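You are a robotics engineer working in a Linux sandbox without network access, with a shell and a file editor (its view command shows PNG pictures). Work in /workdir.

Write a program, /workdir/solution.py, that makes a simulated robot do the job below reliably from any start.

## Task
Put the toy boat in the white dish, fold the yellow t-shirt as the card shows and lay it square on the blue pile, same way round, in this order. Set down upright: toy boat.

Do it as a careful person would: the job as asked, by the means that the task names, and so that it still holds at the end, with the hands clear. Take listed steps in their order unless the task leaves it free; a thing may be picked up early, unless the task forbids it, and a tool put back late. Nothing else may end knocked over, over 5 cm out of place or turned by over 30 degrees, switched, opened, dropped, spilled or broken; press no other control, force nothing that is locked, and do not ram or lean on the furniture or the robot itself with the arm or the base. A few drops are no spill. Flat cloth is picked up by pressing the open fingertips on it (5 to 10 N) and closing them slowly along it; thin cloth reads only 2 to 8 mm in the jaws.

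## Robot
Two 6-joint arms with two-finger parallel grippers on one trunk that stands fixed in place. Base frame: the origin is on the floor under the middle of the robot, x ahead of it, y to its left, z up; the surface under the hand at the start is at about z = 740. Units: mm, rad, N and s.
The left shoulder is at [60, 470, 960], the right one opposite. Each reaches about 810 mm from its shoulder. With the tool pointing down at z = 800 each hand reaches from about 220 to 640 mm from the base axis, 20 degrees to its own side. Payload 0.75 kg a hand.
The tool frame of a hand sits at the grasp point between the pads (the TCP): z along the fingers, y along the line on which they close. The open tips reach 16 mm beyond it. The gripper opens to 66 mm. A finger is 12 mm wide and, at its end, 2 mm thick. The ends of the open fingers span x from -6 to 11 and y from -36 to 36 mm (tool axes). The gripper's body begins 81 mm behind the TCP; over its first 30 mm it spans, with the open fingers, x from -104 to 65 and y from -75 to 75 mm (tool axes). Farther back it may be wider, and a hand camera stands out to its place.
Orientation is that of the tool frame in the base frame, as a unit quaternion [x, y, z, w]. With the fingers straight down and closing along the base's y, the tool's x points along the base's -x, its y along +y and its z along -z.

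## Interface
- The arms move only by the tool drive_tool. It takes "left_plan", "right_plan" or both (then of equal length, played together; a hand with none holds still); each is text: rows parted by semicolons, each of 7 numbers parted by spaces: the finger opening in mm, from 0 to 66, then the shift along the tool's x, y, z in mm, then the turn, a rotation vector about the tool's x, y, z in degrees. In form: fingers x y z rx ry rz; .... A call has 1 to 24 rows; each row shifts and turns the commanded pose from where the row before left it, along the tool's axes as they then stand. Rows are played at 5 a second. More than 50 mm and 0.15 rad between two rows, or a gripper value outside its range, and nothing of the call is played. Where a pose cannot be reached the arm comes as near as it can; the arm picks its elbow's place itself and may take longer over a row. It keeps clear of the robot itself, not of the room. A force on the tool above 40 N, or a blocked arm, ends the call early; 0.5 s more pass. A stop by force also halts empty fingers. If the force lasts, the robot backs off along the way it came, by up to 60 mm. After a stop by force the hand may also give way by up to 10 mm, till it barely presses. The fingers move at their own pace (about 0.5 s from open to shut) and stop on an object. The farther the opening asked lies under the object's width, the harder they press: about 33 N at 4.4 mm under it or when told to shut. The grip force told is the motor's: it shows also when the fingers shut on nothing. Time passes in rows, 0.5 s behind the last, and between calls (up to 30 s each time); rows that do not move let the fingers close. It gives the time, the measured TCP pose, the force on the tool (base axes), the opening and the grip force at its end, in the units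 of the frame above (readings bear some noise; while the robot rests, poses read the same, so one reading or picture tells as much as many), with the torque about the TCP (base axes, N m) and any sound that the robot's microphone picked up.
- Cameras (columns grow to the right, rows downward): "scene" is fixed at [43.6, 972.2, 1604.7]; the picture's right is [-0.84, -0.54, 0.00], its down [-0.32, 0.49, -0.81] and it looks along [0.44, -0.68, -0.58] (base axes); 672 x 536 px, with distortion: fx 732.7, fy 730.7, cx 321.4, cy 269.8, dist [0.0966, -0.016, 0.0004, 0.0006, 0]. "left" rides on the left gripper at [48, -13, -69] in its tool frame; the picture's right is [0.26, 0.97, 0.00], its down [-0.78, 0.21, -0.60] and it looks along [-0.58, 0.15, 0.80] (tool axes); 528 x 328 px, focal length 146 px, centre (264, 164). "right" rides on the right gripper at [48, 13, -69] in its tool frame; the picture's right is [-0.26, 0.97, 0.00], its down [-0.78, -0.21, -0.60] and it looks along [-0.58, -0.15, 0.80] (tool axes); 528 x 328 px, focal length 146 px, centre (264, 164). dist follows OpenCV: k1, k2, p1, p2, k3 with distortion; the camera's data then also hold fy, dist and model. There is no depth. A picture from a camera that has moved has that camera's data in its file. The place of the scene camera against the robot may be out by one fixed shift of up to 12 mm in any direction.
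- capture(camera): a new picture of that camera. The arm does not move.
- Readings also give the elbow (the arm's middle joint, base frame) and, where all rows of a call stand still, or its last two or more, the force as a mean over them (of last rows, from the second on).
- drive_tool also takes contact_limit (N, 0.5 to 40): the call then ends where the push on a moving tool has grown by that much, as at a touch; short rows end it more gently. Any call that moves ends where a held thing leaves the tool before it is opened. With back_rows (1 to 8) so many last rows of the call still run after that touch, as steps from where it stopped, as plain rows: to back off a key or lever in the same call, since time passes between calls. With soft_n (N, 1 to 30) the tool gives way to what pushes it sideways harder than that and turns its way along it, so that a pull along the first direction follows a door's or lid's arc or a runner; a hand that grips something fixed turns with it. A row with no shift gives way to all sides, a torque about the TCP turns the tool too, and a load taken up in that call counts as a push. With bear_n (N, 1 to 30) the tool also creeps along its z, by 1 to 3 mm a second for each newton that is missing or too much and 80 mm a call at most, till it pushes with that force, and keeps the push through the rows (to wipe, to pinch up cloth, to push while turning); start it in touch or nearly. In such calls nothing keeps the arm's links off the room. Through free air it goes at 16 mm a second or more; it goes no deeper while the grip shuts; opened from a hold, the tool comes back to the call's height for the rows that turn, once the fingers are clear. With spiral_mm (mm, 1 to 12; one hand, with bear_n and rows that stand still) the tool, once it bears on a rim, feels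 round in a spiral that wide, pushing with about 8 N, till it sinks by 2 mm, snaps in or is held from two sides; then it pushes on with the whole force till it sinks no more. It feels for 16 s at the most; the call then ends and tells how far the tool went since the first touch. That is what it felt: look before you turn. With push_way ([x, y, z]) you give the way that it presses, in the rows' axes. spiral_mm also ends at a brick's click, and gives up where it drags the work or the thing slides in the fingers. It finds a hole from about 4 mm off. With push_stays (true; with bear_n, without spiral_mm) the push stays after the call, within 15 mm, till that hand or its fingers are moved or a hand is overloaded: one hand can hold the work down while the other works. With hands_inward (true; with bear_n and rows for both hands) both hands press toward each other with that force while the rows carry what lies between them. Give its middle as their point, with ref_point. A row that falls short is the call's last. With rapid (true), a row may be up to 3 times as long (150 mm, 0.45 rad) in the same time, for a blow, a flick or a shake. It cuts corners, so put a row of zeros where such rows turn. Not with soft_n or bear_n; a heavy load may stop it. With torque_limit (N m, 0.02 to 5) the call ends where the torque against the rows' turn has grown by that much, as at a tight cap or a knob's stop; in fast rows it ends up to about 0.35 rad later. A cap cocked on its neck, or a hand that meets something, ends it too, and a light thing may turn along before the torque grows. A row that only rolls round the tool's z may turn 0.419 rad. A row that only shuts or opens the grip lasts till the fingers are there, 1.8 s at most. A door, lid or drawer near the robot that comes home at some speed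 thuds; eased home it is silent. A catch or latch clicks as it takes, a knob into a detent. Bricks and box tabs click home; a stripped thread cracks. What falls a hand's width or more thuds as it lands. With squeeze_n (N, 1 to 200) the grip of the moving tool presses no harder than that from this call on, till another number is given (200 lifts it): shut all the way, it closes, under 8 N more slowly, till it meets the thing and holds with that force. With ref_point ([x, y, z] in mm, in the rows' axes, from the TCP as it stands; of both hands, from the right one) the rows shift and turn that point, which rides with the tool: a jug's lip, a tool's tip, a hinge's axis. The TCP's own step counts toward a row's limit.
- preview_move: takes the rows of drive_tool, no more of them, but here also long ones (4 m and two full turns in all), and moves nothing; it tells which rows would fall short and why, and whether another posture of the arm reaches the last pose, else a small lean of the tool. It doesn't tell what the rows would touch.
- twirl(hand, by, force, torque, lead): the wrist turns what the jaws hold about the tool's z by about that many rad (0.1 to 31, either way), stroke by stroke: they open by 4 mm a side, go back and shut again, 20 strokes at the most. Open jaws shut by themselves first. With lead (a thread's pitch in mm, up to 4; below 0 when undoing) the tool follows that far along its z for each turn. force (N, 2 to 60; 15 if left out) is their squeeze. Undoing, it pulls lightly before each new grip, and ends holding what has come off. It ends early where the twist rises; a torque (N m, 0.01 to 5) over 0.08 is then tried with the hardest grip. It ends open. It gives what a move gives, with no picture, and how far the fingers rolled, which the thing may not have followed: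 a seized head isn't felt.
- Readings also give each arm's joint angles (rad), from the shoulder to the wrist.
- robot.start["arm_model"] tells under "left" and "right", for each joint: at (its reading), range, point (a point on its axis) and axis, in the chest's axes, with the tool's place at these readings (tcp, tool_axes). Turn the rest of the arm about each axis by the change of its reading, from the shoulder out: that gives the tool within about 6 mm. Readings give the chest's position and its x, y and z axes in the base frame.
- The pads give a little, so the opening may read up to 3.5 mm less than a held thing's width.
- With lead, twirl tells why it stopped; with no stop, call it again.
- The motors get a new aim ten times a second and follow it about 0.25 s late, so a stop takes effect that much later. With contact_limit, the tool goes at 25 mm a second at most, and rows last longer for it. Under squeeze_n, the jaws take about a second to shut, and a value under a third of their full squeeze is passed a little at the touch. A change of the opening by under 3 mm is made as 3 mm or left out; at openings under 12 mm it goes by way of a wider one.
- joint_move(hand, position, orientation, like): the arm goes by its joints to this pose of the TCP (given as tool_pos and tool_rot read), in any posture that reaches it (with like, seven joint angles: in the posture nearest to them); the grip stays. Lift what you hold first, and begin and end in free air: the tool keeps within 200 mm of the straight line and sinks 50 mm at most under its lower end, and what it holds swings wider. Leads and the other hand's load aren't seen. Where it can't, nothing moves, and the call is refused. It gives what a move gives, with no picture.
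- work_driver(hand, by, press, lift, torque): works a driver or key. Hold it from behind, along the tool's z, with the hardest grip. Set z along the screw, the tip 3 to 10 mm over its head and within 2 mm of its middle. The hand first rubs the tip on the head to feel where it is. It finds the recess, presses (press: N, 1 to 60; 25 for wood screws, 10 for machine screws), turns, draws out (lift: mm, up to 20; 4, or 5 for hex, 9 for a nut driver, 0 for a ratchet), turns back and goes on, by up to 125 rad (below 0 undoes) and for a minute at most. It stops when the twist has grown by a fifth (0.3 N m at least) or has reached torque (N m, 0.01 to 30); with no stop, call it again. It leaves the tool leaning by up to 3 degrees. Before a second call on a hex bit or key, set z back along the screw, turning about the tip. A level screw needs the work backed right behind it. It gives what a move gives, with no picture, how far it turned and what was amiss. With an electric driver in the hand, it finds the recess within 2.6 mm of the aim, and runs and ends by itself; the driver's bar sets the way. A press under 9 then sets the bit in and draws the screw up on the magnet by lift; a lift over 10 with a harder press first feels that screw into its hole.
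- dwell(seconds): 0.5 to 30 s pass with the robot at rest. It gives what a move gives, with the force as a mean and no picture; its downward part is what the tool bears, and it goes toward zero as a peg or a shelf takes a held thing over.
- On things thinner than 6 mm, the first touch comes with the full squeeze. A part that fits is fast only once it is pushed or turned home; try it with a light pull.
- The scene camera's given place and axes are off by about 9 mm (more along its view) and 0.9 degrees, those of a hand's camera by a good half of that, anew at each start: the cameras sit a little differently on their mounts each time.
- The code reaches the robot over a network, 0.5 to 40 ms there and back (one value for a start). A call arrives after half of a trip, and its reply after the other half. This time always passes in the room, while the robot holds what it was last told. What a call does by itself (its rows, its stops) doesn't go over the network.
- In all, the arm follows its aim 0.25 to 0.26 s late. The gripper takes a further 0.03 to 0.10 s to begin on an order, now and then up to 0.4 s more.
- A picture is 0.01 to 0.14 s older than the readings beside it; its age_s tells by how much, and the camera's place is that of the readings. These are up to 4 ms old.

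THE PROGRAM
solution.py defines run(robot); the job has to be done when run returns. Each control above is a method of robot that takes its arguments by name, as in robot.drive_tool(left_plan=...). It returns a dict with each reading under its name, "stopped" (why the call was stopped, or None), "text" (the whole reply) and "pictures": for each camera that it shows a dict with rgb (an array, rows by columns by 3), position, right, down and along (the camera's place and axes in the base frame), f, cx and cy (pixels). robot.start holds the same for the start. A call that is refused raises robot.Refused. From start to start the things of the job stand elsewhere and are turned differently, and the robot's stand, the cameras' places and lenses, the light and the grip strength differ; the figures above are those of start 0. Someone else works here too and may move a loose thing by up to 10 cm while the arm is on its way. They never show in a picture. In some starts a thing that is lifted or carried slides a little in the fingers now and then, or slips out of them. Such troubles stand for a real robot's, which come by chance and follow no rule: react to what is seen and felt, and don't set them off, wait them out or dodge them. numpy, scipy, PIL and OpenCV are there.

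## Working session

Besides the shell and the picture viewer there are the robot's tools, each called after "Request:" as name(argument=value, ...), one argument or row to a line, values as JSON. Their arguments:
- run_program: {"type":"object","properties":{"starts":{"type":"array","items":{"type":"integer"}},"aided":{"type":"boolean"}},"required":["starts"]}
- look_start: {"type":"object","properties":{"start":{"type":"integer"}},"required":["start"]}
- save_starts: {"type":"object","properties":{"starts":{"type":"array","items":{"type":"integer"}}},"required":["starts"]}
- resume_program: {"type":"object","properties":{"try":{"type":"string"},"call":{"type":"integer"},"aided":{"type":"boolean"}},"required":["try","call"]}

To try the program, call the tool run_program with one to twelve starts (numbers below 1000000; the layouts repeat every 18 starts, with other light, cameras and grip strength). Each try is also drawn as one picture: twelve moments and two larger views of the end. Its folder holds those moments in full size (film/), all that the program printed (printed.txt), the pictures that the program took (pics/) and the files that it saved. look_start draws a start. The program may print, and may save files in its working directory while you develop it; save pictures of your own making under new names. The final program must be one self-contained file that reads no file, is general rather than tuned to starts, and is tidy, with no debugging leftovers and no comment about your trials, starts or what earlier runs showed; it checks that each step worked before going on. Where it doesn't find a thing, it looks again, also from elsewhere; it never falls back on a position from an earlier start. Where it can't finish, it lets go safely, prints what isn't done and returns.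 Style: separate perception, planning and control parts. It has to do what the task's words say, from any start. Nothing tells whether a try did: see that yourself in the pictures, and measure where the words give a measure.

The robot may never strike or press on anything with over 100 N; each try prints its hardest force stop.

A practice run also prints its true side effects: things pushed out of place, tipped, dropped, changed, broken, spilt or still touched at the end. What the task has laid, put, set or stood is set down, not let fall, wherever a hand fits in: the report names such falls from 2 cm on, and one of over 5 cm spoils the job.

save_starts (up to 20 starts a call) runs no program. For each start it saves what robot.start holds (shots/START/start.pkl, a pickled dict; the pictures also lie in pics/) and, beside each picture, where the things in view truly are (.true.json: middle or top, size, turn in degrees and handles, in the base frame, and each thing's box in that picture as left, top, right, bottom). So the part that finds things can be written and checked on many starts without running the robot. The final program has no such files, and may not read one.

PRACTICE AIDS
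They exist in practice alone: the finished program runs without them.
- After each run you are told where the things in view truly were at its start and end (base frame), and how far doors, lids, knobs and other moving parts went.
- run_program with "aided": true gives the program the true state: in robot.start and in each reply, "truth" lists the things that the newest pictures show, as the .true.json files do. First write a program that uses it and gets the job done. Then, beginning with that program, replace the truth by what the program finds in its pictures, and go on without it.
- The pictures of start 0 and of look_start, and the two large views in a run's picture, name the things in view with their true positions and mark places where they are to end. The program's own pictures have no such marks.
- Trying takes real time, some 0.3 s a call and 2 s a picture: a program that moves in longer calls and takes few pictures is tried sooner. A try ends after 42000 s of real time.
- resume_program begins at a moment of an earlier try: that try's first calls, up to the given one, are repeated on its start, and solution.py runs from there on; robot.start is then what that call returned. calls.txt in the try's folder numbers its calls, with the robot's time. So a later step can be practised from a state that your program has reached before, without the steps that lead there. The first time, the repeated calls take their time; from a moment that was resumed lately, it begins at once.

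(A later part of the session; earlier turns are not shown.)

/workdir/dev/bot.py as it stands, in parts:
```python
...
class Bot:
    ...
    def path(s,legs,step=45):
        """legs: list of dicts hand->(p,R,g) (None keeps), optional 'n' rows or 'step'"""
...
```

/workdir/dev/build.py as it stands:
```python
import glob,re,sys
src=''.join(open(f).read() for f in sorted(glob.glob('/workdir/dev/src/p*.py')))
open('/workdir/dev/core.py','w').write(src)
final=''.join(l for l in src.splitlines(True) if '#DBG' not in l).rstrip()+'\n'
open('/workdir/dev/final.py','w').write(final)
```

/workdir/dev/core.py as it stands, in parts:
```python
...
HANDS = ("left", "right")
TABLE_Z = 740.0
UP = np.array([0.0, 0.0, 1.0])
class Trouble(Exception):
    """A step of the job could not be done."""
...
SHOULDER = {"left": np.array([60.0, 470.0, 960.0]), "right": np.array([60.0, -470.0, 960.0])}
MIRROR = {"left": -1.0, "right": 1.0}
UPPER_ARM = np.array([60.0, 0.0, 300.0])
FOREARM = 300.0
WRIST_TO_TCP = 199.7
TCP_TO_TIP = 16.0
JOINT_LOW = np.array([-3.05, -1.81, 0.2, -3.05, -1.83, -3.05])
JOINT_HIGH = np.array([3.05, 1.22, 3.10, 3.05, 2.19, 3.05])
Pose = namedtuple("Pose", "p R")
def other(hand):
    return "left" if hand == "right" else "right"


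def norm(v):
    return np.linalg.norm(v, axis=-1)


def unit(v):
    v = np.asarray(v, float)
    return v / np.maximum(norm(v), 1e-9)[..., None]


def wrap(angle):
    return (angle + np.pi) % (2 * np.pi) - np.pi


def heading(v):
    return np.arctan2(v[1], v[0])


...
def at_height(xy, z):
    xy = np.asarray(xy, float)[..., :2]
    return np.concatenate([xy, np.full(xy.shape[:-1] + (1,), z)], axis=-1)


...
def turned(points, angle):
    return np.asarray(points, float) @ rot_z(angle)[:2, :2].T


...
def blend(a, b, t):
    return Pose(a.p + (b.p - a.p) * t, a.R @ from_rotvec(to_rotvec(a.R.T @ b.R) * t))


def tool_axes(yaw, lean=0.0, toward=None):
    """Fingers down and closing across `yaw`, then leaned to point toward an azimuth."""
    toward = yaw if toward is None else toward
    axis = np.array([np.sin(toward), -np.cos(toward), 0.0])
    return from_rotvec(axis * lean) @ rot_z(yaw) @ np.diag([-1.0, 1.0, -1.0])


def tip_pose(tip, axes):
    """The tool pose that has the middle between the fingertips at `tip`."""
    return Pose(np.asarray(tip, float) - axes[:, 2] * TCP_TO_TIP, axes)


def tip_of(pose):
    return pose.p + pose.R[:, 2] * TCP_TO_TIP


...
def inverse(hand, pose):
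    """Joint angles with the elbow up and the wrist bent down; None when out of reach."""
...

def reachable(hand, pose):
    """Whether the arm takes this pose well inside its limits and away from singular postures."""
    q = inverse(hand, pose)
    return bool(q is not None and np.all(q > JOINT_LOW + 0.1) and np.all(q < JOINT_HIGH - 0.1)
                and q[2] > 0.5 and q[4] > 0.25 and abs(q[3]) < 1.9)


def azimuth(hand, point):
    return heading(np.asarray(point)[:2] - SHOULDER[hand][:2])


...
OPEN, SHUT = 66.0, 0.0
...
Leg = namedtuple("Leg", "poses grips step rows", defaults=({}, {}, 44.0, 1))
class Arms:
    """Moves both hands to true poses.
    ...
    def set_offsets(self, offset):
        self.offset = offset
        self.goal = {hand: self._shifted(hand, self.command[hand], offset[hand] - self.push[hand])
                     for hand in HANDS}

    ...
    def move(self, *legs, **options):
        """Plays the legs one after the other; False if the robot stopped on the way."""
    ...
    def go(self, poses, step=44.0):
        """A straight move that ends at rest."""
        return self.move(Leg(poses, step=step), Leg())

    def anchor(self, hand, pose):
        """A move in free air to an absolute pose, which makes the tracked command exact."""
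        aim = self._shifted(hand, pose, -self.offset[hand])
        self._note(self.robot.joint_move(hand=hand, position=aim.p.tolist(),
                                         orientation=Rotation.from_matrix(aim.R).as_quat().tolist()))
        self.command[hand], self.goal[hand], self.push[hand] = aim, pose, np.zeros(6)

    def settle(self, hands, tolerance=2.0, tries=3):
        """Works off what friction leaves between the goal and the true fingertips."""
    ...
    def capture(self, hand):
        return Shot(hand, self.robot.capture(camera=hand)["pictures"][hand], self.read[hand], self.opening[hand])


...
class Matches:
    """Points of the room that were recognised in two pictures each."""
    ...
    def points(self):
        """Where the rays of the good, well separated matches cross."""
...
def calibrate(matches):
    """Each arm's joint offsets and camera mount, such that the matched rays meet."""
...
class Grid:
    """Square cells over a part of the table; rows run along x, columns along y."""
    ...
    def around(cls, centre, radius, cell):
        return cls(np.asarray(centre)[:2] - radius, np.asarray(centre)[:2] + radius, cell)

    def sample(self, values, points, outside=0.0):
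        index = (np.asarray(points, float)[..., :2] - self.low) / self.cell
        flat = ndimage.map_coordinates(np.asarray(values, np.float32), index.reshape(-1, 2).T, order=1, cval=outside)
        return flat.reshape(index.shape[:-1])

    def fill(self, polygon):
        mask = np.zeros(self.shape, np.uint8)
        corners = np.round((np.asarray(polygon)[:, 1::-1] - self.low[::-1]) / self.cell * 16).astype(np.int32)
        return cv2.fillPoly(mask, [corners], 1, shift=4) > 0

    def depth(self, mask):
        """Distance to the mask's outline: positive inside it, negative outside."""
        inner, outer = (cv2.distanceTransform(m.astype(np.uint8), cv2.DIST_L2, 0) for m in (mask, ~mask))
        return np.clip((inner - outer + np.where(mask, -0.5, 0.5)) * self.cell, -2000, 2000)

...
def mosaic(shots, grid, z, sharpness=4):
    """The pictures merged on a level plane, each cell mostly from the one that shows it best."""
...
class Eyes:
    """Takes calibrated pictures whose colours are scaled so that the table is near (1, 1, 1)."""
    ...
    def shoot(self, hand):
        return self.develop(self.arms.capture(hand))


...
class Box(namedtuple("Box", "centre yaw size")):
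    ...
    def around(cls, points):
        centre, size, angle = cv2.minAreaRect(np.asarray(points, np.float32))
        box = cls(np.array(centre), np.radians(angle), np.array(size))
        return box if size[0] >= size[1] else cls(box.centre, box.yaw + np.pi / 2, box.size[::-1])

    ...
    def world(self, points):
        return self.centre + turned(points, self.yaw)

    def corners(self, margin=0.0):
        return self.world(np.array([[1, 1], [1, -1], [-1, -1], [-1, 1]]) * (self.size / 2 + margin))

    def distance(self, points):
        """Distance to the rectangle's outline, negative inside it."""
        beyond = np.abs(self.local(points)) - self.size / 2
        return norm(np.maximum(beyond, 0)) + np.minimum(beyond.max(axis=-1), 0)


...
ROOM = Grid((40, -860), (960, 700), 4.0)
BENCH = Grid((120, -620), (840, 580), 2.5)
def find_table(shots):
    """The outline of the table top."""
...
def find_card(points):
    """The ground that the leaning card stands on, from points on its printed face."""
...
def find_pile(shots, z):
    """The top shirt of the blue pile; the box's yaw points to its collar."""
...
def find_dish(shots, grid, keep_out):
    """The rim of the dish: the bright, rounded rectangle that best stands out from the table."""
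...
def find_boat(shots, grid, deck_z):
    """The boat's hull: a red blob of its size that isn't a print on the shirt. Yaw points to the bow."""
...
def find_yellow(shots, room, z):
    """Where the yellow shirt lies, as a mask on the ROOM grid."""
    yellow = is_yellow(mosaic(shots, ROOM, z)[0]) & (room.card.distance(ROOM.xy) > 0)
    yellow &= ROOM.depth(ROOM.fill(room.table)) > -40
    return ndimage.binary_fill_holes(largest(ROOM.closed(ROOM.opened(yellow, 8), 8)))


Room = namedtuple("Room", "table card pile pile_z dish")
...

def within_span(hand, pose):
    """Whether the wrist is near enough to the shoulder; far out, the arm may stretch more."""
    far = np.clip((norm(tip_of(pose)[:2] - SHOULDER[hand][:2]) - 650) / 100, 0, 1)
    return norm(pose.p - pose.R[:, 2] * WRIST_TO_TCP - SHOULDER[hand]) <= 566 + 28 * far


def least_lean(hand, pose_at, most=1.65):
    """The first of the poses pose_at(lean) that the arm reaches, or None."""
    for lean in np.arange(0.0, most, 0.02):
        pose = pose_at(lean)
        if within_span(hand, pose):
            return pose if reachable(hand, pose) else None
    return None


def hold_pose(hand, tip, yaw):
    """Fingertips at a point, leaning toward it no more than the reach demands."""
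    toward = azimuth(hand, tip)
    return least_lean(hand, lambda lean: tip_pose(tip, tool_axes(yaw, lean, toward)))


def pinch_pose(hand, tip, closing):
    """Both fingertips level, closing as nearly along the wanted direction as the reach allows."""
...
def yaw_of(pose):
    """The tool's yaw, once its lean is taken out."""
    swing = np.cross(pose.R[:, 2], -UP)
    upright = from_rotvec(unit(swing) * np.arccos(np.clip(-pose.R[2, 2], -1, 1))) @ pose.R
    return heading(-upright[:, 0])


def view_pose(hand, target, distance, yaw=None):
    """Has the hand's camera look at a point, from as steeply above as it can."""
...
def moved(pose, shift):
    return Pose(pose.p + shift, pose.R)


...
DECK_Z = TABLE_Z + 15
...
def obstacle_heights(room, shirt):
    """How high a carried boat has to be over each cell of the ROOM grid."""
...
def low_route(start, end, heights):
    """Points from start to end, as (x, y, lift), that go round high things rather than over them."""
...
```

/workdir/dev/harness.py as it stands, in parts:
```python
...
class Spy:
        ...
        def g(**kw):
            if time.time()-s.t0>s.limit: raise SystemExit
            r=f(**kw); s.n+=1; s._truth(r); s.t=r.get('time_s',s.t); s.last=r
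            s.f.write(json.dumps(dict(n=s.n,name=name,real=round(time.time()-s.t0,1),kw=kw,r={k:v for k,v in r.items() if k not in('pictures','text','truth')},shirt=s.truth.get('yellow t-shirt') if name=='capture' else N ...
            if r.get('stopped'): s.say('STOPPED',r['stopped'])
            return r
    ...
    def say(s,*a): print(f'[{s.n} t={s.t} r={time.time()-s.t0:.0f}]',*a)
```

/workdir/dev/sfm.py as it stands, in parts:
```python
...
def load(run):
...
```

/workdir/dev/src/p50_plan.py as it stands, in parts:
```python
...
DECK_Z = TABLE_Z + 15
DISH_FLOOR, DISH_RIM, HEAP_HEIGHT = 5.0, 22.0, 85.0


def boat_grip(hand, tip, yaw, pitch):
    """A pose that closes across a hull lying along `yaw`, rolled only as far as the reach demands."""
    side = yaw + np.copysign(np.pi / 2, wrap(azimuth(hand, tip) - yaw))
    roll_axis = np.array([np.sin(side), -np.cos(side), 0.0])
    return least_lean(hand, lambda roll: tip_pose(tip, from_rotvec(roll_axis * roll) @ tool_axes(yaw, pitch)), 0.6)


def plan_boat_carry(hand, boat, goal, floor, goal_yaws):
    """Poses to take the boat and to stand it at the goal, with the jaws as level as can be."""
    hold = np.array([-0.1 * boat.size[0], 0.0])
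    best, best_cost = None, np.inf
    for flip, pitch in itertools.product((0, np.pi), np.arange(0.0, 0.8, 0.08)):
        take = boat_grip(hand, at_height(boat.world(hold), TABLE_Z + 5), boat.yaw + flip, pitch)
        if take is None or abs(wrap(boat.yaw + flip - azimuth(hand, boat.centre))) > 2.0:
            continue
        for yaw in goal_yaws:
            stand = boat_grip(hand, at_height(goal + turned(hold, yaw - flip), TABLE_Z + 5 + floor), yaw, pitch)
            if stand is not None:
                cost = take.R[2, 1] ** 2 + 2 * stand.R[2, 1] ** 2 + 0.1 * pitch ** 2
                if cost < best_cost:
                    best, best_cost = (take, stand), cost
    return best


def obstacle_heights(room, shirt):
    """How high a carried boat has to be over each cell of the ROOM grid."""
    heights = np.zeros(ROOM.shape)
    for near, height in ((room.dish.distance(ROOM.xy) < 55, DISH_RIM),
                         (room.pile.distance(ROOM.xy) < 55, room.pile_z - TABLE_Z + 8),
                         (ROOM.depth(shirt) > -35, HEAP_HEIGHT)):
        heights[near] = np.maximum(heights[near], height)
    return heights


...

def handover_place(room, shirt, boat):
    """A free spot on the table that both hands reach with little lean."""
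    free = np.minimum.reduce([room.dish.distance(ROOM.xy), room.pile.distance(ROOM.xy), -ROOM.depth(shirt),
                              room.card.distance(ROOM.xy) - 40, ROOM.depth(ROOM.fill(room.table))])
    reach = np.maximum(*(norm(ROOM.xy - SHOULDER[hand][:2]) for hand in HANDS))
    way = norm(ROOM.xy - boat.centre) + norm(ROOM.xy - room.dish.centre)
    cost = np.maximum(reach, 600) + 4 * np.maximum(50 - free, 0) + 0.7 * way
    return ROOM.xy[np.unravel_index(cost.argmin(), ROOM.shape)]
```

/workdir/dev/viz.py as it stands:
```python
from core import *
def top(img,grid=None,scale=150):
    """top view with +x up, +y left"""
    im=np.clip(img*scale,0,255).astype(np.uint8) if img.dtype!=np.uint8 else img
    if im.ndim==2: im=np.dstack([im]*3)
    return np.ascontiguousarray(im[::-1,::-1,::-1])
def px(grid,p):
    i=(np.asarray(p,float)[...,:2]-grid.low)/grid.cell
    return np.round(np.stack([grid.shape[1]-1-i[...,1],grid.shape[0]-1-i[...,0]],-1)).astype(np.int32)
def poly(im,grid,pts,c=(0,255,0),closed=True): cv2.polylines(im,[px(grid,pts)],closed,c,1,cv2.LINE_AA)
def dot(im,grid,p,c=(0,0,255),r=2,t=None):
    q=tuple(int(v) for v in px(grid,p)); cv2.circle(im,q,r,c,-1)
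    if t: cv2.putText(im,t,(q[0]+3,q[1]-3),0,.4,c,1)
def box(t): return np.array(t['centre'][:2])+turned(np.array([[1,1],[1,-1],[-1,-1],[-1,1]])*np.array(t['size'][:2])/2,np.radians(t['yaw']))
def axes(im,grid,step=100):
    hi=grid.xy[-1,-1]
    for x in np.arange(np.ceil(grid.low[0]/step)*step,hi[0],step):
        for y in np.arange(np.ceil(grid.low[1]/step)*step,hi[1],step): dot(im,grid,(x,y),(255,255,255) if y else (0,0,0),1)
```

View /tmp/m.png

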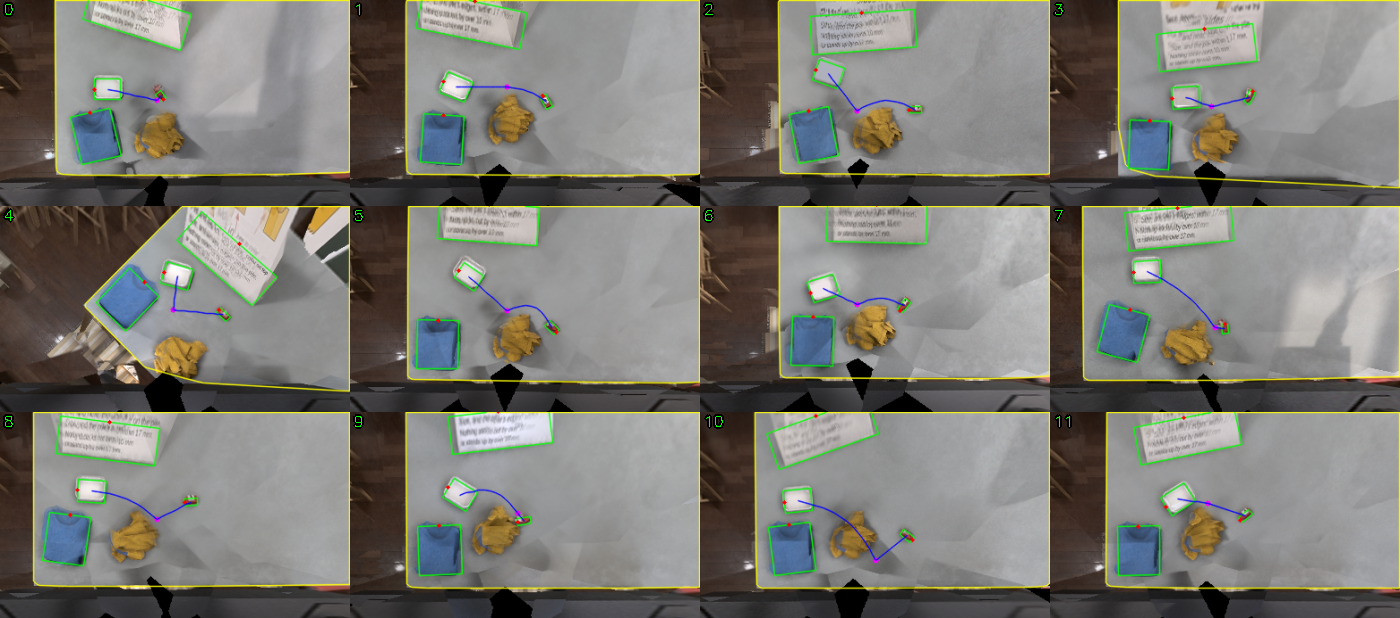

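```bash
cd /workdir/dev; python3 - <<'E'
s=open('src/p50_plan.py').read()
i=s.index('def plan_boat_carry'); j=s.index('def obstacle_heights'); k=s.index('def handover_place')
s=s[:i]+'''def plan_boat_carry(hand, boat, berths):
    """Poses to take the boat and to stand it in one of the berths, with the jaws as level as can be."""
    hold = np.array([-0.1 * boat.size[0], 0.0])
    best, best_cost = None, np.inf
    for flip, pitch in itertools.product((0, np.pi), np.arange(0.0, 0.8, 0.1)):
        take = boat_grip(hand, at_height(boat.world(hold), TABLE_Z + 5), boat.yaw + flip, pitch)
        if take is None or abs(wrap(boat.yaw + flip - azimuth(hand, boat.centre))) > 2.0:
            continue
        for berth in berths:
            cost = take.R[2, 1] ** 2 + 0.1 * pitch ** 2 + berth.cost
            if cost < best_cost:
                tip = at_height(berth.centre + turned(hold, berth.yaw - flip), berth.z + 5)
                stand = boat_grip(hand, tip, berth.yaw, pitch)
                if stand is not None and cost + stand.R[2, 1] ** 2 < best_cost:
                    best, best_cost = (take, stand), cost + stand.R[2, 1] ** 2
    return best


def dish_berths(hand, dish):
    return [Berth(dish.centre, TABLE_Z + DISH_FLOOR, azimuth(hand, dish.centre) + off, 0.02 * abs(off))
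            for off in (0, -0.3, 0.3, -0.6, 0.6)]


def handover_berths(hand, room, shirt, boat):
    """Free spots on the table where the other hand can take the boat over and go on to the dish."""
    taker, spots = other(hand), ROOM.xy[::5, ::5].reshape(-1, 2)
    heap = ROOM.depth(shirt)
    free = np.minimum.reduce([room.dish.distance(spots), room.pile.distance(spots), -ROOM.sample(heap, spots),
                              room.card.distance(spots) - 40, ROOM.sample(ROOM.depth(ROOM.fill(room.table)), spots)])
    reach = np.maximum(*(norm(spots - SHOULDER[h][:2]) for h in HANDS))
    over_heap = (ROOM.sample(heap, np.linspace(spots, room.dish.centre, 8)) > 0).mean(axis=0)
    way = norm(spots - boat.centre) + norm(spots - room.dish.centre)
    cost = (np.maximum(reach - 600, 0) + 6 * np.maximum(45 - free, 0) + 0.5 * way + 400 * over_heap) / 1000
    berths = []
    for index in np.argsort(cost)[:12]:
        spot = spots[index]
        lean = max(norm(spot - SHOULDER[taker][:2]) - 560, 0) / 220
        for yaw in np.radians(np.arange(-45, 46, 15)):
            roll = lean * np.sin(yaw - azimuth(taker, spot))
            berths.append(Berth(spot, TABLE_Z, yaw, cost[index] + roll ** 2))
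    return berths


'''+s[j:k]
s=s.replace('''DISH_FLOOR, DISH_RIM, HEAP_HEIGHT = 5.0, 22.0, 85.0
''','''DISH_FLOOR, DISH_RIM, HEAP_HEIGHT = 5.0, 22.0, 85.0

Berth = namedtuple("Berth", "centre z yaw cost")
''')
open('src/p50_plan.py','w').write(s)
E
python3 build.py; cat > t3.py <<'E'
import sys,pickle,glob; sys.path.insert(0,'/workdir/dev')
from harness import *
from viz import *
for k in range(12):
    S,E,P,T=pickle.load(open(f'/workdir/runs/005_start{k}/survey.pkl','rb'))
    ey=Eyes(None,S,E)
    tab=find_table(S); card=find_card(P); pile=find_pile(S,775); dish=find_dish(S,BENCH,[card,pile]); boat=find_boat(S,BENCH,755); room=Room(tab,card,pile,775,dish); sh=find_yellow(S,room,765)
    t0=time.time(); d=plan_boat_carry('left',boat,dish_berths('left',dish)); pl=plan_boat_carry('right',boat,handover_berths('right',room,sh,boat))
    b2=boat._replace(centre=tip_of(pl[1])[:2],yaw=heading(pl[1].R[:,1])-np.pi/2); p2=plan_boat_carry('left',b2,dish_berths('left',dish))
    f=lambda pl: None if pl is None else np.degrees([np.arcsin(p.R[2,1]) for p in pl]+[np.arcsin(pl[0].R[2,0])]).round()
    print(k,'direct',f(d),'right',f(pl),b2.centre.round(),'left',f(p2),'%.1fs'%(time.time()-t0))
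E
python3 t3.py
```

```text
0 direct [-29.  -0.  -5.] right [  0.   0. -29.] [463.  42.] left [ -5.   0. -11.] 0.1s
1 direct None right [ -0.  29. -17.] [575. -17.] left [  0.  -0. -40.] 0.7s
2 direct None right [  0.   1. -17.] [435.  19.] left [  0.   0. -29.] 0.3s
3 direct None right [ -0.   0. -17.] [415.  37.] left [  0.  -0. -11.] 0.2s
4 direct None right [0. 3. 0.] [416. -16.] left None 0.1s
5 direct None right [  0.  11. -17.] [466.  20.] left [  0.   0. -29.] 0.4s
6 direct None right [ -3.   0. -29.] [476.  56.] left [  7.  -0. -17.] 1.0s
7 direct [-16.  -0. -27.] right [0. 0. 0.] [377. -37.] left [  0.   0. -23.] 0.1s
8 direct None right [ -1.   5. -11.] [436. -36.] left [ -0.  -0. -17.] 0.2s
9 direct None right [-1. 10. -0.] [496. -56.] left [ -3.   0. -29.] 0.1s
10 direct None right [0. 0. 0.] [264.  56.] left [0. 0. 0.] 0.0s
11 direct None right [0. 2. 0.] [496. -96.] left None 0.3s
```

```bash
cd /workdir/dev; python3 - <<'E'
s=open('src/p50_plan.py').read()
i=s.index('        for berth in berths:'); j=s.index('def dish_berths')
s=s[:i]+'''        for berth, nod in itertools.product(berths, (0.0, -0.15, 0.15, -0.3, 0.3)):
            cost = take.R[2, 1] ** 2 + 0.1 * pitch ** 2 + nod ** 2 + berth.cost
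            if cost < best_cost:
                tip = at_height(berth.centre + turned(hold, berth.yaw - flip), berth.z + 5 + 20 * abs(nod))
                stand = boat_grip(hand, tip, berth.yaw, pitch + nod)
                if stand is not None and cost + stand.R[2, 1] ** 2 < best_cost:
                    best, best_cost = Carry(hand, take, stand), cost + stand.R[2, 1] ** 2
    return best


def plan_boat(room, shirt, boat):
    """Straight into the dish if one hand can do that well, else first to where the other takes over."""
    nearest = min(HANDS, key=lambda hand: norm(room.dish.centre - SHOULDER[hand][:2]))
    direct = plan_boat_carry(nearest, boat, dish_berths(nearest, room.dish))
    if direct is not None and abs(direct.take.R[2, 1]) < 0.33:
        return direct
    return plan_boat_carry(other(nearest), boat, handover_berths(other(nearest), room, shirt, boat)) or direct


'''+s[j:]
s=s.replace('''Berth = namedtuple("Berth", "centre z yaw cost")
''','''Berth = namedtuple("Berth", "centre z yaw cost")
Carry = namedtuple("Carry", "hand take stand")
''')
open('src/p50_plan.py','w').write(s)
E
cat > src/p60_job.py <<'E'
# ======================================================================================
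# The job: looking round
# ======================================================================================

# x, distance to the hand's own side, z, then yaw, lean and its azimuth in degrees inward
SURVEY_VIEWS = [(330, 170, 1090, 0, 8, 0), (400, 170, 1090, 10, 35, 10), (340, 160, 960, -30, 35, -5),
                (460, 190, 970, 45, 25, 50), (400, 320, 1100, 55, 35, 60), (310, 290, 990, 85, 25, 40),
                (400, 350, 950, 15, 35, 45), (340, 410, 1110, 0, 15, 0), (450, 250, 1060, -25, 25, 10),
                (250, 170, 1070, 10, 0, 0)]


def survey_pose(hand, view):
    x, side, z, *angles = view
    yaw, lean, toward = np.radians(angles)
    return Pose(np.array([x, -MIRROR[hand] * side, z], float),
                tool_axes(MIRROR[hand] * yaw, lean, MIRROR[hand] * toward))


def parked(hand):
    return survey_pose(hand, (330, 370, 1000, 15, 0, 0))


class Bench:
    """The robot at its table: arms, cameras and what stands where."""

    def __init__(self, robot):
        self.arms = Arms(robot)
        self.eyes = self.room = None

    def survey(self):
        """Calibrates arms and cameras on a round of pictures, and finds the things in them."""
        arms, shots = self.arms, []
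        for hand in HANDS:
            arms.anchor(hand, survey_pose(hand, SURVEY_VIEWS[0]))
        for view in SURVEY_VIEWS:
            arms.go({hand: survey_pose(hand, view) for hand in HANDS})
            shots += [arms.capture(hand) for hand in HANDS]
        matches = Matches(shots)
        errors, agreeing = calibrate(matches)
        if agreeing < 200:
            raise Trouble("the pictures don't agree well enough to calibrate the arms")
        arms.set_offsets({hand: errors[hand][:6] for hand in HANDS})
        self.eyes = Eyes(arms, shots, errors)
        self.dump = (shots, errors, matches.points())  #DBG
        pile_z = TABLE_Z + 35
        table, card, pile = find_table(shots), find_card(matches.points()), find_pile(shots, pile_z)
        self.room = Room(table, card, pile, pile_z, find_dish(shots, BENCH, [card, pile]))
        return shots

    def travel(self, poses, grips={}):
        """Takes empty hands to new poses, high enough over the things; the other hand makes room."""
        arms, poses = self.arms, dict(poses)
        for hand in list(poses):
            if other(hand) not in poses and norm(arms.goal[other(hand)].p - poses[hand].p) < 420:
                poses[other(hand)] = parked(other(hand))
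        legs = []
        for share in (0.15, 0.5, 0.85):
            via = {}
            for hand, pose in poses.items():
                between = blend(arms.goal[hand], pose, share)
                floor = TABLE_Z + min(125, 30 + 0.6 * norm((pose.p - arms.goal[hand].p)[:2]))
                via[hand] = moved(between, UP * max(floor - between.p[2], 0))
            legs.append(Leg(via, step=TRAVEL_STEP))
        arms.move(*legs, Leg(poses, grips, TRAVEL_STEP), Leg())

    def look(self, targets, distance, yaw=None):
        """One picture for each hand and its target."""
        self.travel({hand: view_pose(hand, target, distance, yaw) for hand, target in targets.items()},
                    {hand: OPEN for hand in targets})
        return [self.eyes.shoot(hand) for hand in targets]


TRAVEL_STEP = 44.0


def nearest_hand(point):
    return min(HANDS, key=lambda hand: norm(point[:2] - SHOULDER[hand][:2]))


# ======================================================================================
# The job: the boat
# ======================================================================================

class BoatJob:
    def __init__(self, bench, shots):
        self.bench, self.arms = bench, bench.arms
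        self.shirt = find_yellow(shots, bench.room, TABLE_Z + 25)
        self.boat = find_boat(shots, BENCH, DECK_Z)

    def look_at_boat(self, hand, near):
        shots = self.bench.look({hand: at_height(near, DECK_Z)}, 220)
        return find_boat(shots, Grid.around(near, 150, 1.25), DECK_Z)

    def carry(self, plan):
        hand, arms = plan.hand, self.arms
        rise = {name: UP * 20 * abs(pose.R[2, 1]) for name, pose in (("take", plan.take), ("stand", plan.stand))}
        take, stand = moved(plan.take, rise["take"]), moved(plan.stand, rise["stand"])
        self.bench.travel({hand: moved(take, UP * 40)}, {hand: 52.0})
        arms.move(Leg({hand: moved(take, UP * 6)}, step=20))
        arms.settle([hand])
        arms.move(Leg({hand: take}), Leg(grips={hand: SHUT}), squeeze_n=20)
        print('grip', arms.opening[hand], arms.tip(hand) - tip_of(take))  #DBG
        if arms.opening[hand] < 12:
            arms.move(Leg(grips={hand: OPEN}), Leg({hand: moved(take, UP * 80)}), squeeze_n=200)
            return False
        route = low_route(tip_of(take)[:2], tip_of(stand)[:2], obstacle_heights(self.bench.room, self.shirt))
        legs = []
        for share, (x, y, lift) in zip(np.linspace(0, 1, len(route)), route):
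            legs.append(Leg({hand: tip_pose([x, y, TABLE_Z + 8 + lift], blend(take, stand, share).R)}, step=35))
        held = arms.move(*legs, Leg({hand: moved(stand, UP * 12)}, step=20))
        if held:
            arms.settle([hand])
            arms.move(Leg({hand: moved(stand, -UP * 2)}, step=7), Leg())
            print('down', arms.opening[hand], arms.tip(hand) - tip_of(stand), arms.force[hand])  #DBG
        arms.move(Leg(grips={hand: 46.0}), Leg(), Leg({hand: moved(arms.goal[hand], UP * 70)}, step=25), squeeze_n=200)
        return held

    def run(self):
        near = self.boat.centre
        for _ in range(8):
            room = self.bench.room
            boat = self.look_at_boat(nearest_hand(near), near)
            print('boat', boat)  #DBG
            if room.dish.distance(boat.corners()).max() < -3:
                return
            plan = plan_boat(room, self.shirt, boat)
            self.carry(plan)
            near = self.arms.tip(plan.hand)[:2]
        raise Trouble("the boat is not in the dish")


E
python3 build.py; python3 - <<'E'
import sys; sys.path.insert(0,'/workdir/dev')
from core import *
for h in HANDS:
    print([reachable(h,survey_pose(h,v)) for v in SURVEY_VIEWS], inverse(h,survey_pose(h,SURVEY_VIEWS[-1])).round(2), inverse(h,parked(h)).round(2))
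np.set_printoptions(precision=2,suppress=True,linewidth=200)
h='right'
for r in (300,450,560,600,650,700,730,750,765):
  tip=SHOULDER[h]+[r*.7071,r*.7071,0]
  o=[]
  for z in (740,850,1000,1230):
    p=hold_pose(h,at_height(tip,z),0.78); o.append(None if p is None else (round(np.degrees(np.arccos(-p.R[2,2]))),round(inverse(h,p)[4],2)))
  v=view_pose(h,at_height(tip,745),220); w=view_pose(h,at_height(tip,745),400,0.)
  print(r,*o,'view',*[None if p is None else round(np.degrees(np.arccos(-p.R[2,2]))) for p in (v,w)])
E
```

```text
[True, True, True, True, True, True, True, True, True, True] [ 1.01 -0.02  1.56 -0.    1.6   0.83] [ 0.35 -0.21  2.01 -0.    1.35  0.09]
[True, True, True, True, True, True, True, True, True, True] [ 1.01 -0.02  1.56  0.    1.6   0.83] [ 0.35 -0.21  2.01  0.    1.35  0.09]
300 (0, np.float64(0.49)) (0, np.float64(0.88)) (0, np.float64(1.4)) None view 0 0
450 (0, np.float64(0.82)) (0, np.float64(1.09)) (0, np.float64(1.53)) (32, np.float64(1.56)) view 0 0
560 (0, np.float64(1.17)) (1, np.float64(1.37)) (15, np.float64(1.38)) (52, np.float64(1.09)) view 8 11
600 (9, np.float64(1.03)) (13, np.float64(1.14)) (24, np.float64(1.21)) (58, np.float64(0.92)) view 14 15
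650 (24, np.float64(0.72)) (25, np.float64(0.91)) (37, np.float64(0.94)) (70, np.float64(0.63)) view 22 21
700 None (36, np.float64(0.76)) (46, np.float64(0.8)) (79, np.float64(0.45)) view 30 25
730 None (42, np.float64(0.66)) (52, np.float64(0.72)) (87, np.float64(0.29)) view 33 28
750 None (47, np.float64(0.61)) (56, np.float64(0.65)) None view 37 30
765 None None (62, np.float64(0.52)) None view 38 31
```

```bash
cd /workdir/dev; python3 - <<'E'
s=open('src/p50_plan.py').read()
i=s.index('def within_span'); j=s.index('def least_lean')
s=s[:i]+s[j:]
open('src/p50_plan.py','w').write(s)
s=open('src/p10_kin.py').read()
i=s.index('def reachable'); j=s.index('def azimuth')
s=s[:i]+'''def within_span(hand, pose):
    """Whether shoulder and elbow bring the wrist to this pose with a margin."""
    wrist = pose.p - pose.R[:, 2] * WRIST_TO_TCP - SHOULDER[hand]
    lowest_elbow = np.array([np.sin(UPPER_ARM_LOWEST), np.cos(UPPER_ARM_LOWEST)]) * norm(UPPER_ARM)
    in_plane = np.array([norm(wrist[:2]), wrist[2]])
    return norm(wrist) < 572 and (in_plane[1] > lowest_elbow[1] or norm(in_plane - lowest_elbow) < FOREARM)


def reachable(hand, pose):
    """Whether the arm takes this pose inside its limits and away from singular postures."""
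    q = inverse(hand, pose)
    return bool(q is not None and within_span(hand, pose) and np.all(q > JOINT_LOW + 0.1)
                and np.all(q < JOINT_HIGH - 0.02) and q[4] > 0.3 and abs(q[3]) < 1.9 and abs(q[5]) < 2.9)


'''+s[j:]
s=s.replace("FOREARM = 300.0\n","UPPER_ARM_LOWEST = 1.385\nFOREARM = 300.0\n")
open('src/p10_kin.py','w').write(s)
E
python3 build.py; python3 - <<'E'
import sys; sys.path.insert(0,'/workdir/dev')
from core import *
np.set_printoptions(precision=2,suppress=True,linewidth=200)
h='right'
for r in (250,300,450,560,600,650,700,715,725,735,750,765):
  tip=SHOULDER[h]+[r*.7071,r*.7071,0]
  o=[]
  for z in (732,760,790,850,1000,1230):
    p=hold_pose(h,at_height(tip,z),0.78); o.append(None if p is None else '%d/%.2f/%.2f'%(round(np.degrees(np.arccos(-p.R[2,2]))),inverse(h,p)[1],inverse(h,p)[4]))
  print(r,*o)
E
python3 t3.py >/dev/null 2>&1; cat > t3.py <<'E'
import sys,pickle,glob; sys.path.insert(0,'/workdir/dev')
from harness import *
from viz import *
for k in range(12):
    S,E,P,T=pickle.load(open(f'/workdir/runs/005_start{k}/survey.pkl','rb'))
    ey=Eyes(None,S,E)
    tab=find_table(S); card=find_card(P); pile=find_pile(S,775); dish=find_dish(S,BENCH,[card,pile]); boat=find_boat(S,BENCH,755); room=Room(tab,card,pile,775,dish); sh=find_yellow(S,room,765)
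    t0=time.time(); pl=plan_boat(room,sh,boat)
    b2=boat._replace(centre=tip_of(pl.stand)[:2],yaw=heading(pl.stand.R[:,1])-np.pi/2); p2=plan_boat(room,sh,b2)
    f=lambda pl: None if pl is None else (pl.hand,np.degrees([np.arcsin(p.R[2,1]) for p in pl[1:]]+[np.arcsin(p.R[2,0]) for p in pl[1:]]).round())
    print(k,f(pl),b2.centre.round(),f(p2),'%.1fs'%(time.time()-t0))
E
python3 t3.py
```

```text
250 0/0.30/0.35 0/0.19/0.47 0/0.08/0.59 0/-0.11/0.84 0/-0.35/1.41 None
300 0/0.38/0.46 0/0.29/0.55 0/0.19/0.66 0/0.03/0.88 0/-0.18/1.40 None
450 0/0.68/0.80 0/0.61/0.86 0/0.55/0.94 0/0.45/1.09 0/0.32/1.53 30/0.11/1.64
560 0/1.01/1.15 0/0.96/1.20 0/0.91/1.26 0/0.84/1.41 13/0.58/1.46 49/0.23/1.17
600 8/1.06/1.06 8/1.01/1.11 8/0.96/1.17 10/0.85/1.22 23/0.59/1.25 57/0.28/0.97
650 22/1.08/0.80 22/1.03/0.84 22/0.98/0.90 24/0.87/0.95 34/0.65/1.02 68/0.38/0.71
700 38/1.14/0.46 37/1.09/0.54 37/1.03/0.59 38/0.93/0.67 48/0.70/0.71 83/0.48/0.33
715 44/1.16/0.34 42/1.11/0.41 42/1.05/0.46 42/0.95/0.58 53/0.72/0.60 None
725 None 47/1.12/0.31 46/1.07/0.39 46/0.97/0.50 56/0.74/0.52 None
735 None None None 50/0.98/0.39 60/0.76/0.44 None
750 None None None None 64/0.80/0.35 None
765 None None None None None None
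0 ('right', array([  0.,   1., -29., -29.])) [464.  41.] ('left', array([-2., -0., -6., -6.])) 0.2s
1 ('right', array([  0.,   1., -23., -40.])) [495.  77.] ('left', array([-2., -0., -6., -6.])) 3.2s
2 ('right', array([ -0.,   1., -11., -11.])) [436.  16.] ('left', array([  6.,   0., -28., -29.])) 0.7s
3 ('right', array([ -0.,   1., -17., -17.])) [416.  56.] ('left', array([ 0.,  0., -6., -6.])) 0.3s
4 ('right', array([  0.,  -8., -34., -34.])) [644. -95.] ('right', array([ -0.,  -0., -40., -40.])) 0.3s
5 ('right', array([  0.,   7., -17., -17.])) [466.  22.] ('left', array([  0.,   0., -23., -23.])) 0.7s
6 ('right', array([ -2.,   0., -29., -29.])) [476.  56.] ('left', array([ -6.,   0., -11., -11.])) 2.7s
7 ('left', array([-15.,  -0., -28., -29.])) [664. 269.] ('left', array([  0.,   0., -23., -23.])) 0.1s
8 ('right', array([-2.,  1., -6., -6.])) [436. -36.] ('left', array([ -0.,  -0., -17., -17.])) 0.2s
9 ('left', array([  1.,  -0., -40., -40.])) [593. 205.] ('left', array([ 1.,  0., -6., -6.])) 0.1s
10 ('right', array([0., 0., 0., 0.])) [264.  56.] ('left', array([0., 0., 0., 0.])) 0.1s
11 ('right', array([ 0.,  1.,  0., -0.])) [496. -96.] ('left', array([ -3.,   0., -40., -40.])) 0.5s
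```

```bash
cd /workdir/dev; cat > src/p70_cloth.py <<'E'
# ======================================================================================
# The job: handling cloth
# ======================================================================================

class ClothHands:
    """Pinches, carries and lets go of cloth with one hand or both."""

    def __init__(self, bench):
        self.bench, self.arms = bench, bench.arms
        self.yaw = {}

    def pinch(self, grasps, opening=OPEN, z=TABLE_Z, press=7.0, hover=40.0):
        """Presses the open fingertips on {hand: (point, closing direction)} and shuts them."""
        arms = self.arms
        poses = {hand: pinch_pose(hand, at_height(point, z), closing) for hand, (point, closing) in grasps.items()}
        self.yaw = {hand: yaw_of(pose) for hand, pose in poses.items()}
        self.bench.travel({h: moved(pose, UP * hover) for h, pose in poses.items()}, {h: opening for h in poses})
        arms.move(Leg({h: moved(pose, UP * hover / 2) for h, pose in poses.items()}, step=20))
        arms.settle(list(poses), tries=2)
        arms.move(Leg({h: moved(pose, -UP * press) for h, pose in poses.items()}, step=12), Leg(), Leg())
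        print('  pressed', *[(h, arms.tip(h) - tip_of(poses[h]), arms.force[h]) for h in poses])  #DBG
        arms.move(Leg(grips={h: SHUT for h in poses}), squeeze_n=30)
        print('  shut', *[(h, arms.opening[h], arms.tip(h) - tip_of(poses[h])) for h in poses])  #DBG
        return all(arms.opening[h] > 1.0 for h in poses)

    def tips(self):
        return {hand: tip_of(self.arms.goal[hand]) for hand in self.yaw}

    def legs(self, ends, speed=30.0, yaws={}, start=None):
        """Rows that take the fingertips straight to {hand: point}."""
        start = start or self.tips()
        count = int(np.ceil(max(norm(ends[h] - start[h]) for h in ends) / speed + 1e-6))
        first_yaw, self.yaw = self.yaw, {**self.yaw, **yaws}
        return [Leg({h: hold_pose(h, start[h] + (ends[h] - start[h]) * t,
                                  first_yaw[h] + (self.yaw[h] - first_yaw[h]) * t) for h in ends},
                    step=max(44.0, 1.4 * speed) if speed > 36 else 46.0)
                for t in np.arange(1, count + 1) / count]

    def carry(self, *stages):
        """Plays stages of ({hand: point}, mm per row[, yaws]) in one go."""
        legs, start = [], self.tips()
        for stage in stages:
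            legs += self.legs(*stage, start=start)
            start = {**start, **stage[0]}
        return self.arms.move(*legs)

    def release(self, opening=40.0, away={}):
        arms = self.arms
        arms.move(Leg(grips={h: opening for h in self.yaw}), Leg(),
                  Leg({h: moved(arms.goal[h], away.get(h, UP * 10)) for h in self.yaw}, step=15),
                  Leg({h: moved(arms.goal[h], away.get(h, 0) + UP * 60) for h in self.yaw}, step=25), squeeze_n=200)
        self.yaw = {}


E
python3 build.py; cat > exp.py <<'E'
import sys; sys.path.insert(0,'/workdir/dev')
from harness import *
from core import *
from viz import *
import traceback
WORK=Grid((100,-560),(760,480),1.5)
def overview(B,R,tag,c=-140,z=745):
    S=[]
    for x in (290,520):
        S+=B.look({'left':np.array([x,c+170,z]),'right':np.array([x,c-170,z])},390,0.0)
    save(B,R,tag,S,z); return S
def save(B,R,tag,S,z=745):
    m,q=mosaic(S,WORK,z); im=top(m,scale=170); axes(im,WORK); t=R.truth.get('yellow t-shirt')
    if t:
        for i,p in enumerate(t['own_corners']): dot(im,WORK,p,t=str(i))
        dot(im,WORK,t['neck'],t='n')
    cv2.imwrite(f'm_{tag}.png',im)
    slim=[]
    for s in S:
        import copy; s=copy.copy(s); s.colour=s.colour.astype(np.float16); s.free=s.free.astype(np.float16); slim.append(s)
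    pickle.dump((slim,t,B.room),open(f's_{tag}.pkl','wb'))
    R.say(tag,{k:v for k,v in (t or {}).items() if k not in('box','name','corners')})
def scene(R,tag):
    p=R.capture(camera='scene')['pictures']['scene']; cv2.imwrite(f'v_{tag}.png',np.asarray(p['rgb'])[...,::-1])
def prefix(robot,boat=True):
    R=Spy(robot); B=Bench(R); S=B.survey(); pickle.dump(B.dump+(R.truth,),open('survey.pkl','wb')); R.say('surveyed')
    pickle.dump((B.eyes.errors,B.eyes.free,B.eyes.tint,B.room),open('bench.pkl','wb'))
    if boat:
        try: BoatJob(B,S).run()
        except Exception: traceback.print_exc(file=sys.stdout)
        R.say('boat done',R.truth.get('toy boat'))
    return R,B,S
def keys(R):
    t=R.truth['yellow t-shirt']; return np.array(t['own_corners']),np.array(t['neck']),np.array(t['centre'])
E
cat > ../solution.py <<'E'
import sys; sys.path.insert(0,'/workdir/dev')
from exp import *
def run(robot):
    R,B,S=prefix(robot); A=B.arms; C=ClothHands(B); k=R.no
    try:
        K,neck,mid=keys(R)
        sl=sorted(K[2:],key=lambda p:-p[1]); g={}
        for h,p in zip(HANDS,sl):
            d=unit((mid-p)[:2]); g[h]=(p[:2]+d*10,heading(d))
        R.say('grasp',g)
        C.pinch(g,hover=70)
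        c=-150
        def two(x,s,z,y=c): return {'left':np.array([x,y+s/2,z],float),'right':np.array([x,y-s/2,z],float)}
        t=C.tips(); m=(t['left']+t['right'])/2
        up={h:t[h]+UP*80 for h in HANDS}
        C.carry((up,25),(two(430,300,1000,m[1]/2-40),30,{'left':0.,'right':0.}),(two(450,360,1230,-100),30))
        for s in (380,400,420,440,460,480,500):
            C.carry((two(450,s,1230,-100),20))
            sep=norm(A.tip('left')-A.tip('right'))
            R.say('s',s,round(sep),A.force['left'],A.force['right'],A.opening)
            if s>=(420,450,480)[k%3]: break
        scene(R,'hang')
        s=min(s,440)
        if k//3%2:
            C.carry(*[(two(450+d,s,1230+e,-100),80) for d,e in ((50,30),(-50,-40),(50,30),(-50,-40),(0,0))])
            R.dwell(seconds=1.0); scene(R,'shaken')
        v=(25,35,35,70)[k//3%4]
        C.carry((two(620,s,1200),35),(two(630,s,1190),5),(two(230,s,765),v))
        scene(R,'laid')
        C.release()
        overview(B,R,'lay')
    except Exception: traceback.print_exc(file=sys.stdout)
E
cd ..; python3 -c "
import sys; sys.path.insert(0,'dev')
from core import *
for h,y in (('left',70),('right',-370),('left',40),('left',130),('right',-330),('right',-350)):
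  print(h,[hold_pose(h,np.array([x,y,z]),0.) is not None for x,z in ((630,1190),(620,1200),(450,1230),(400,1190),(500,1260),(230,765),(330,870))])
"
```

```text
left [True, True, True, True, True, True, True]
right [True, True, True, True, True, True, True]
left [True, True, True, True, True, True, True]
left [True, True, True, True, True, True, True]
right [True, True, True, True, True, True, True]
right [True, True, True, True, True, True, True]
```

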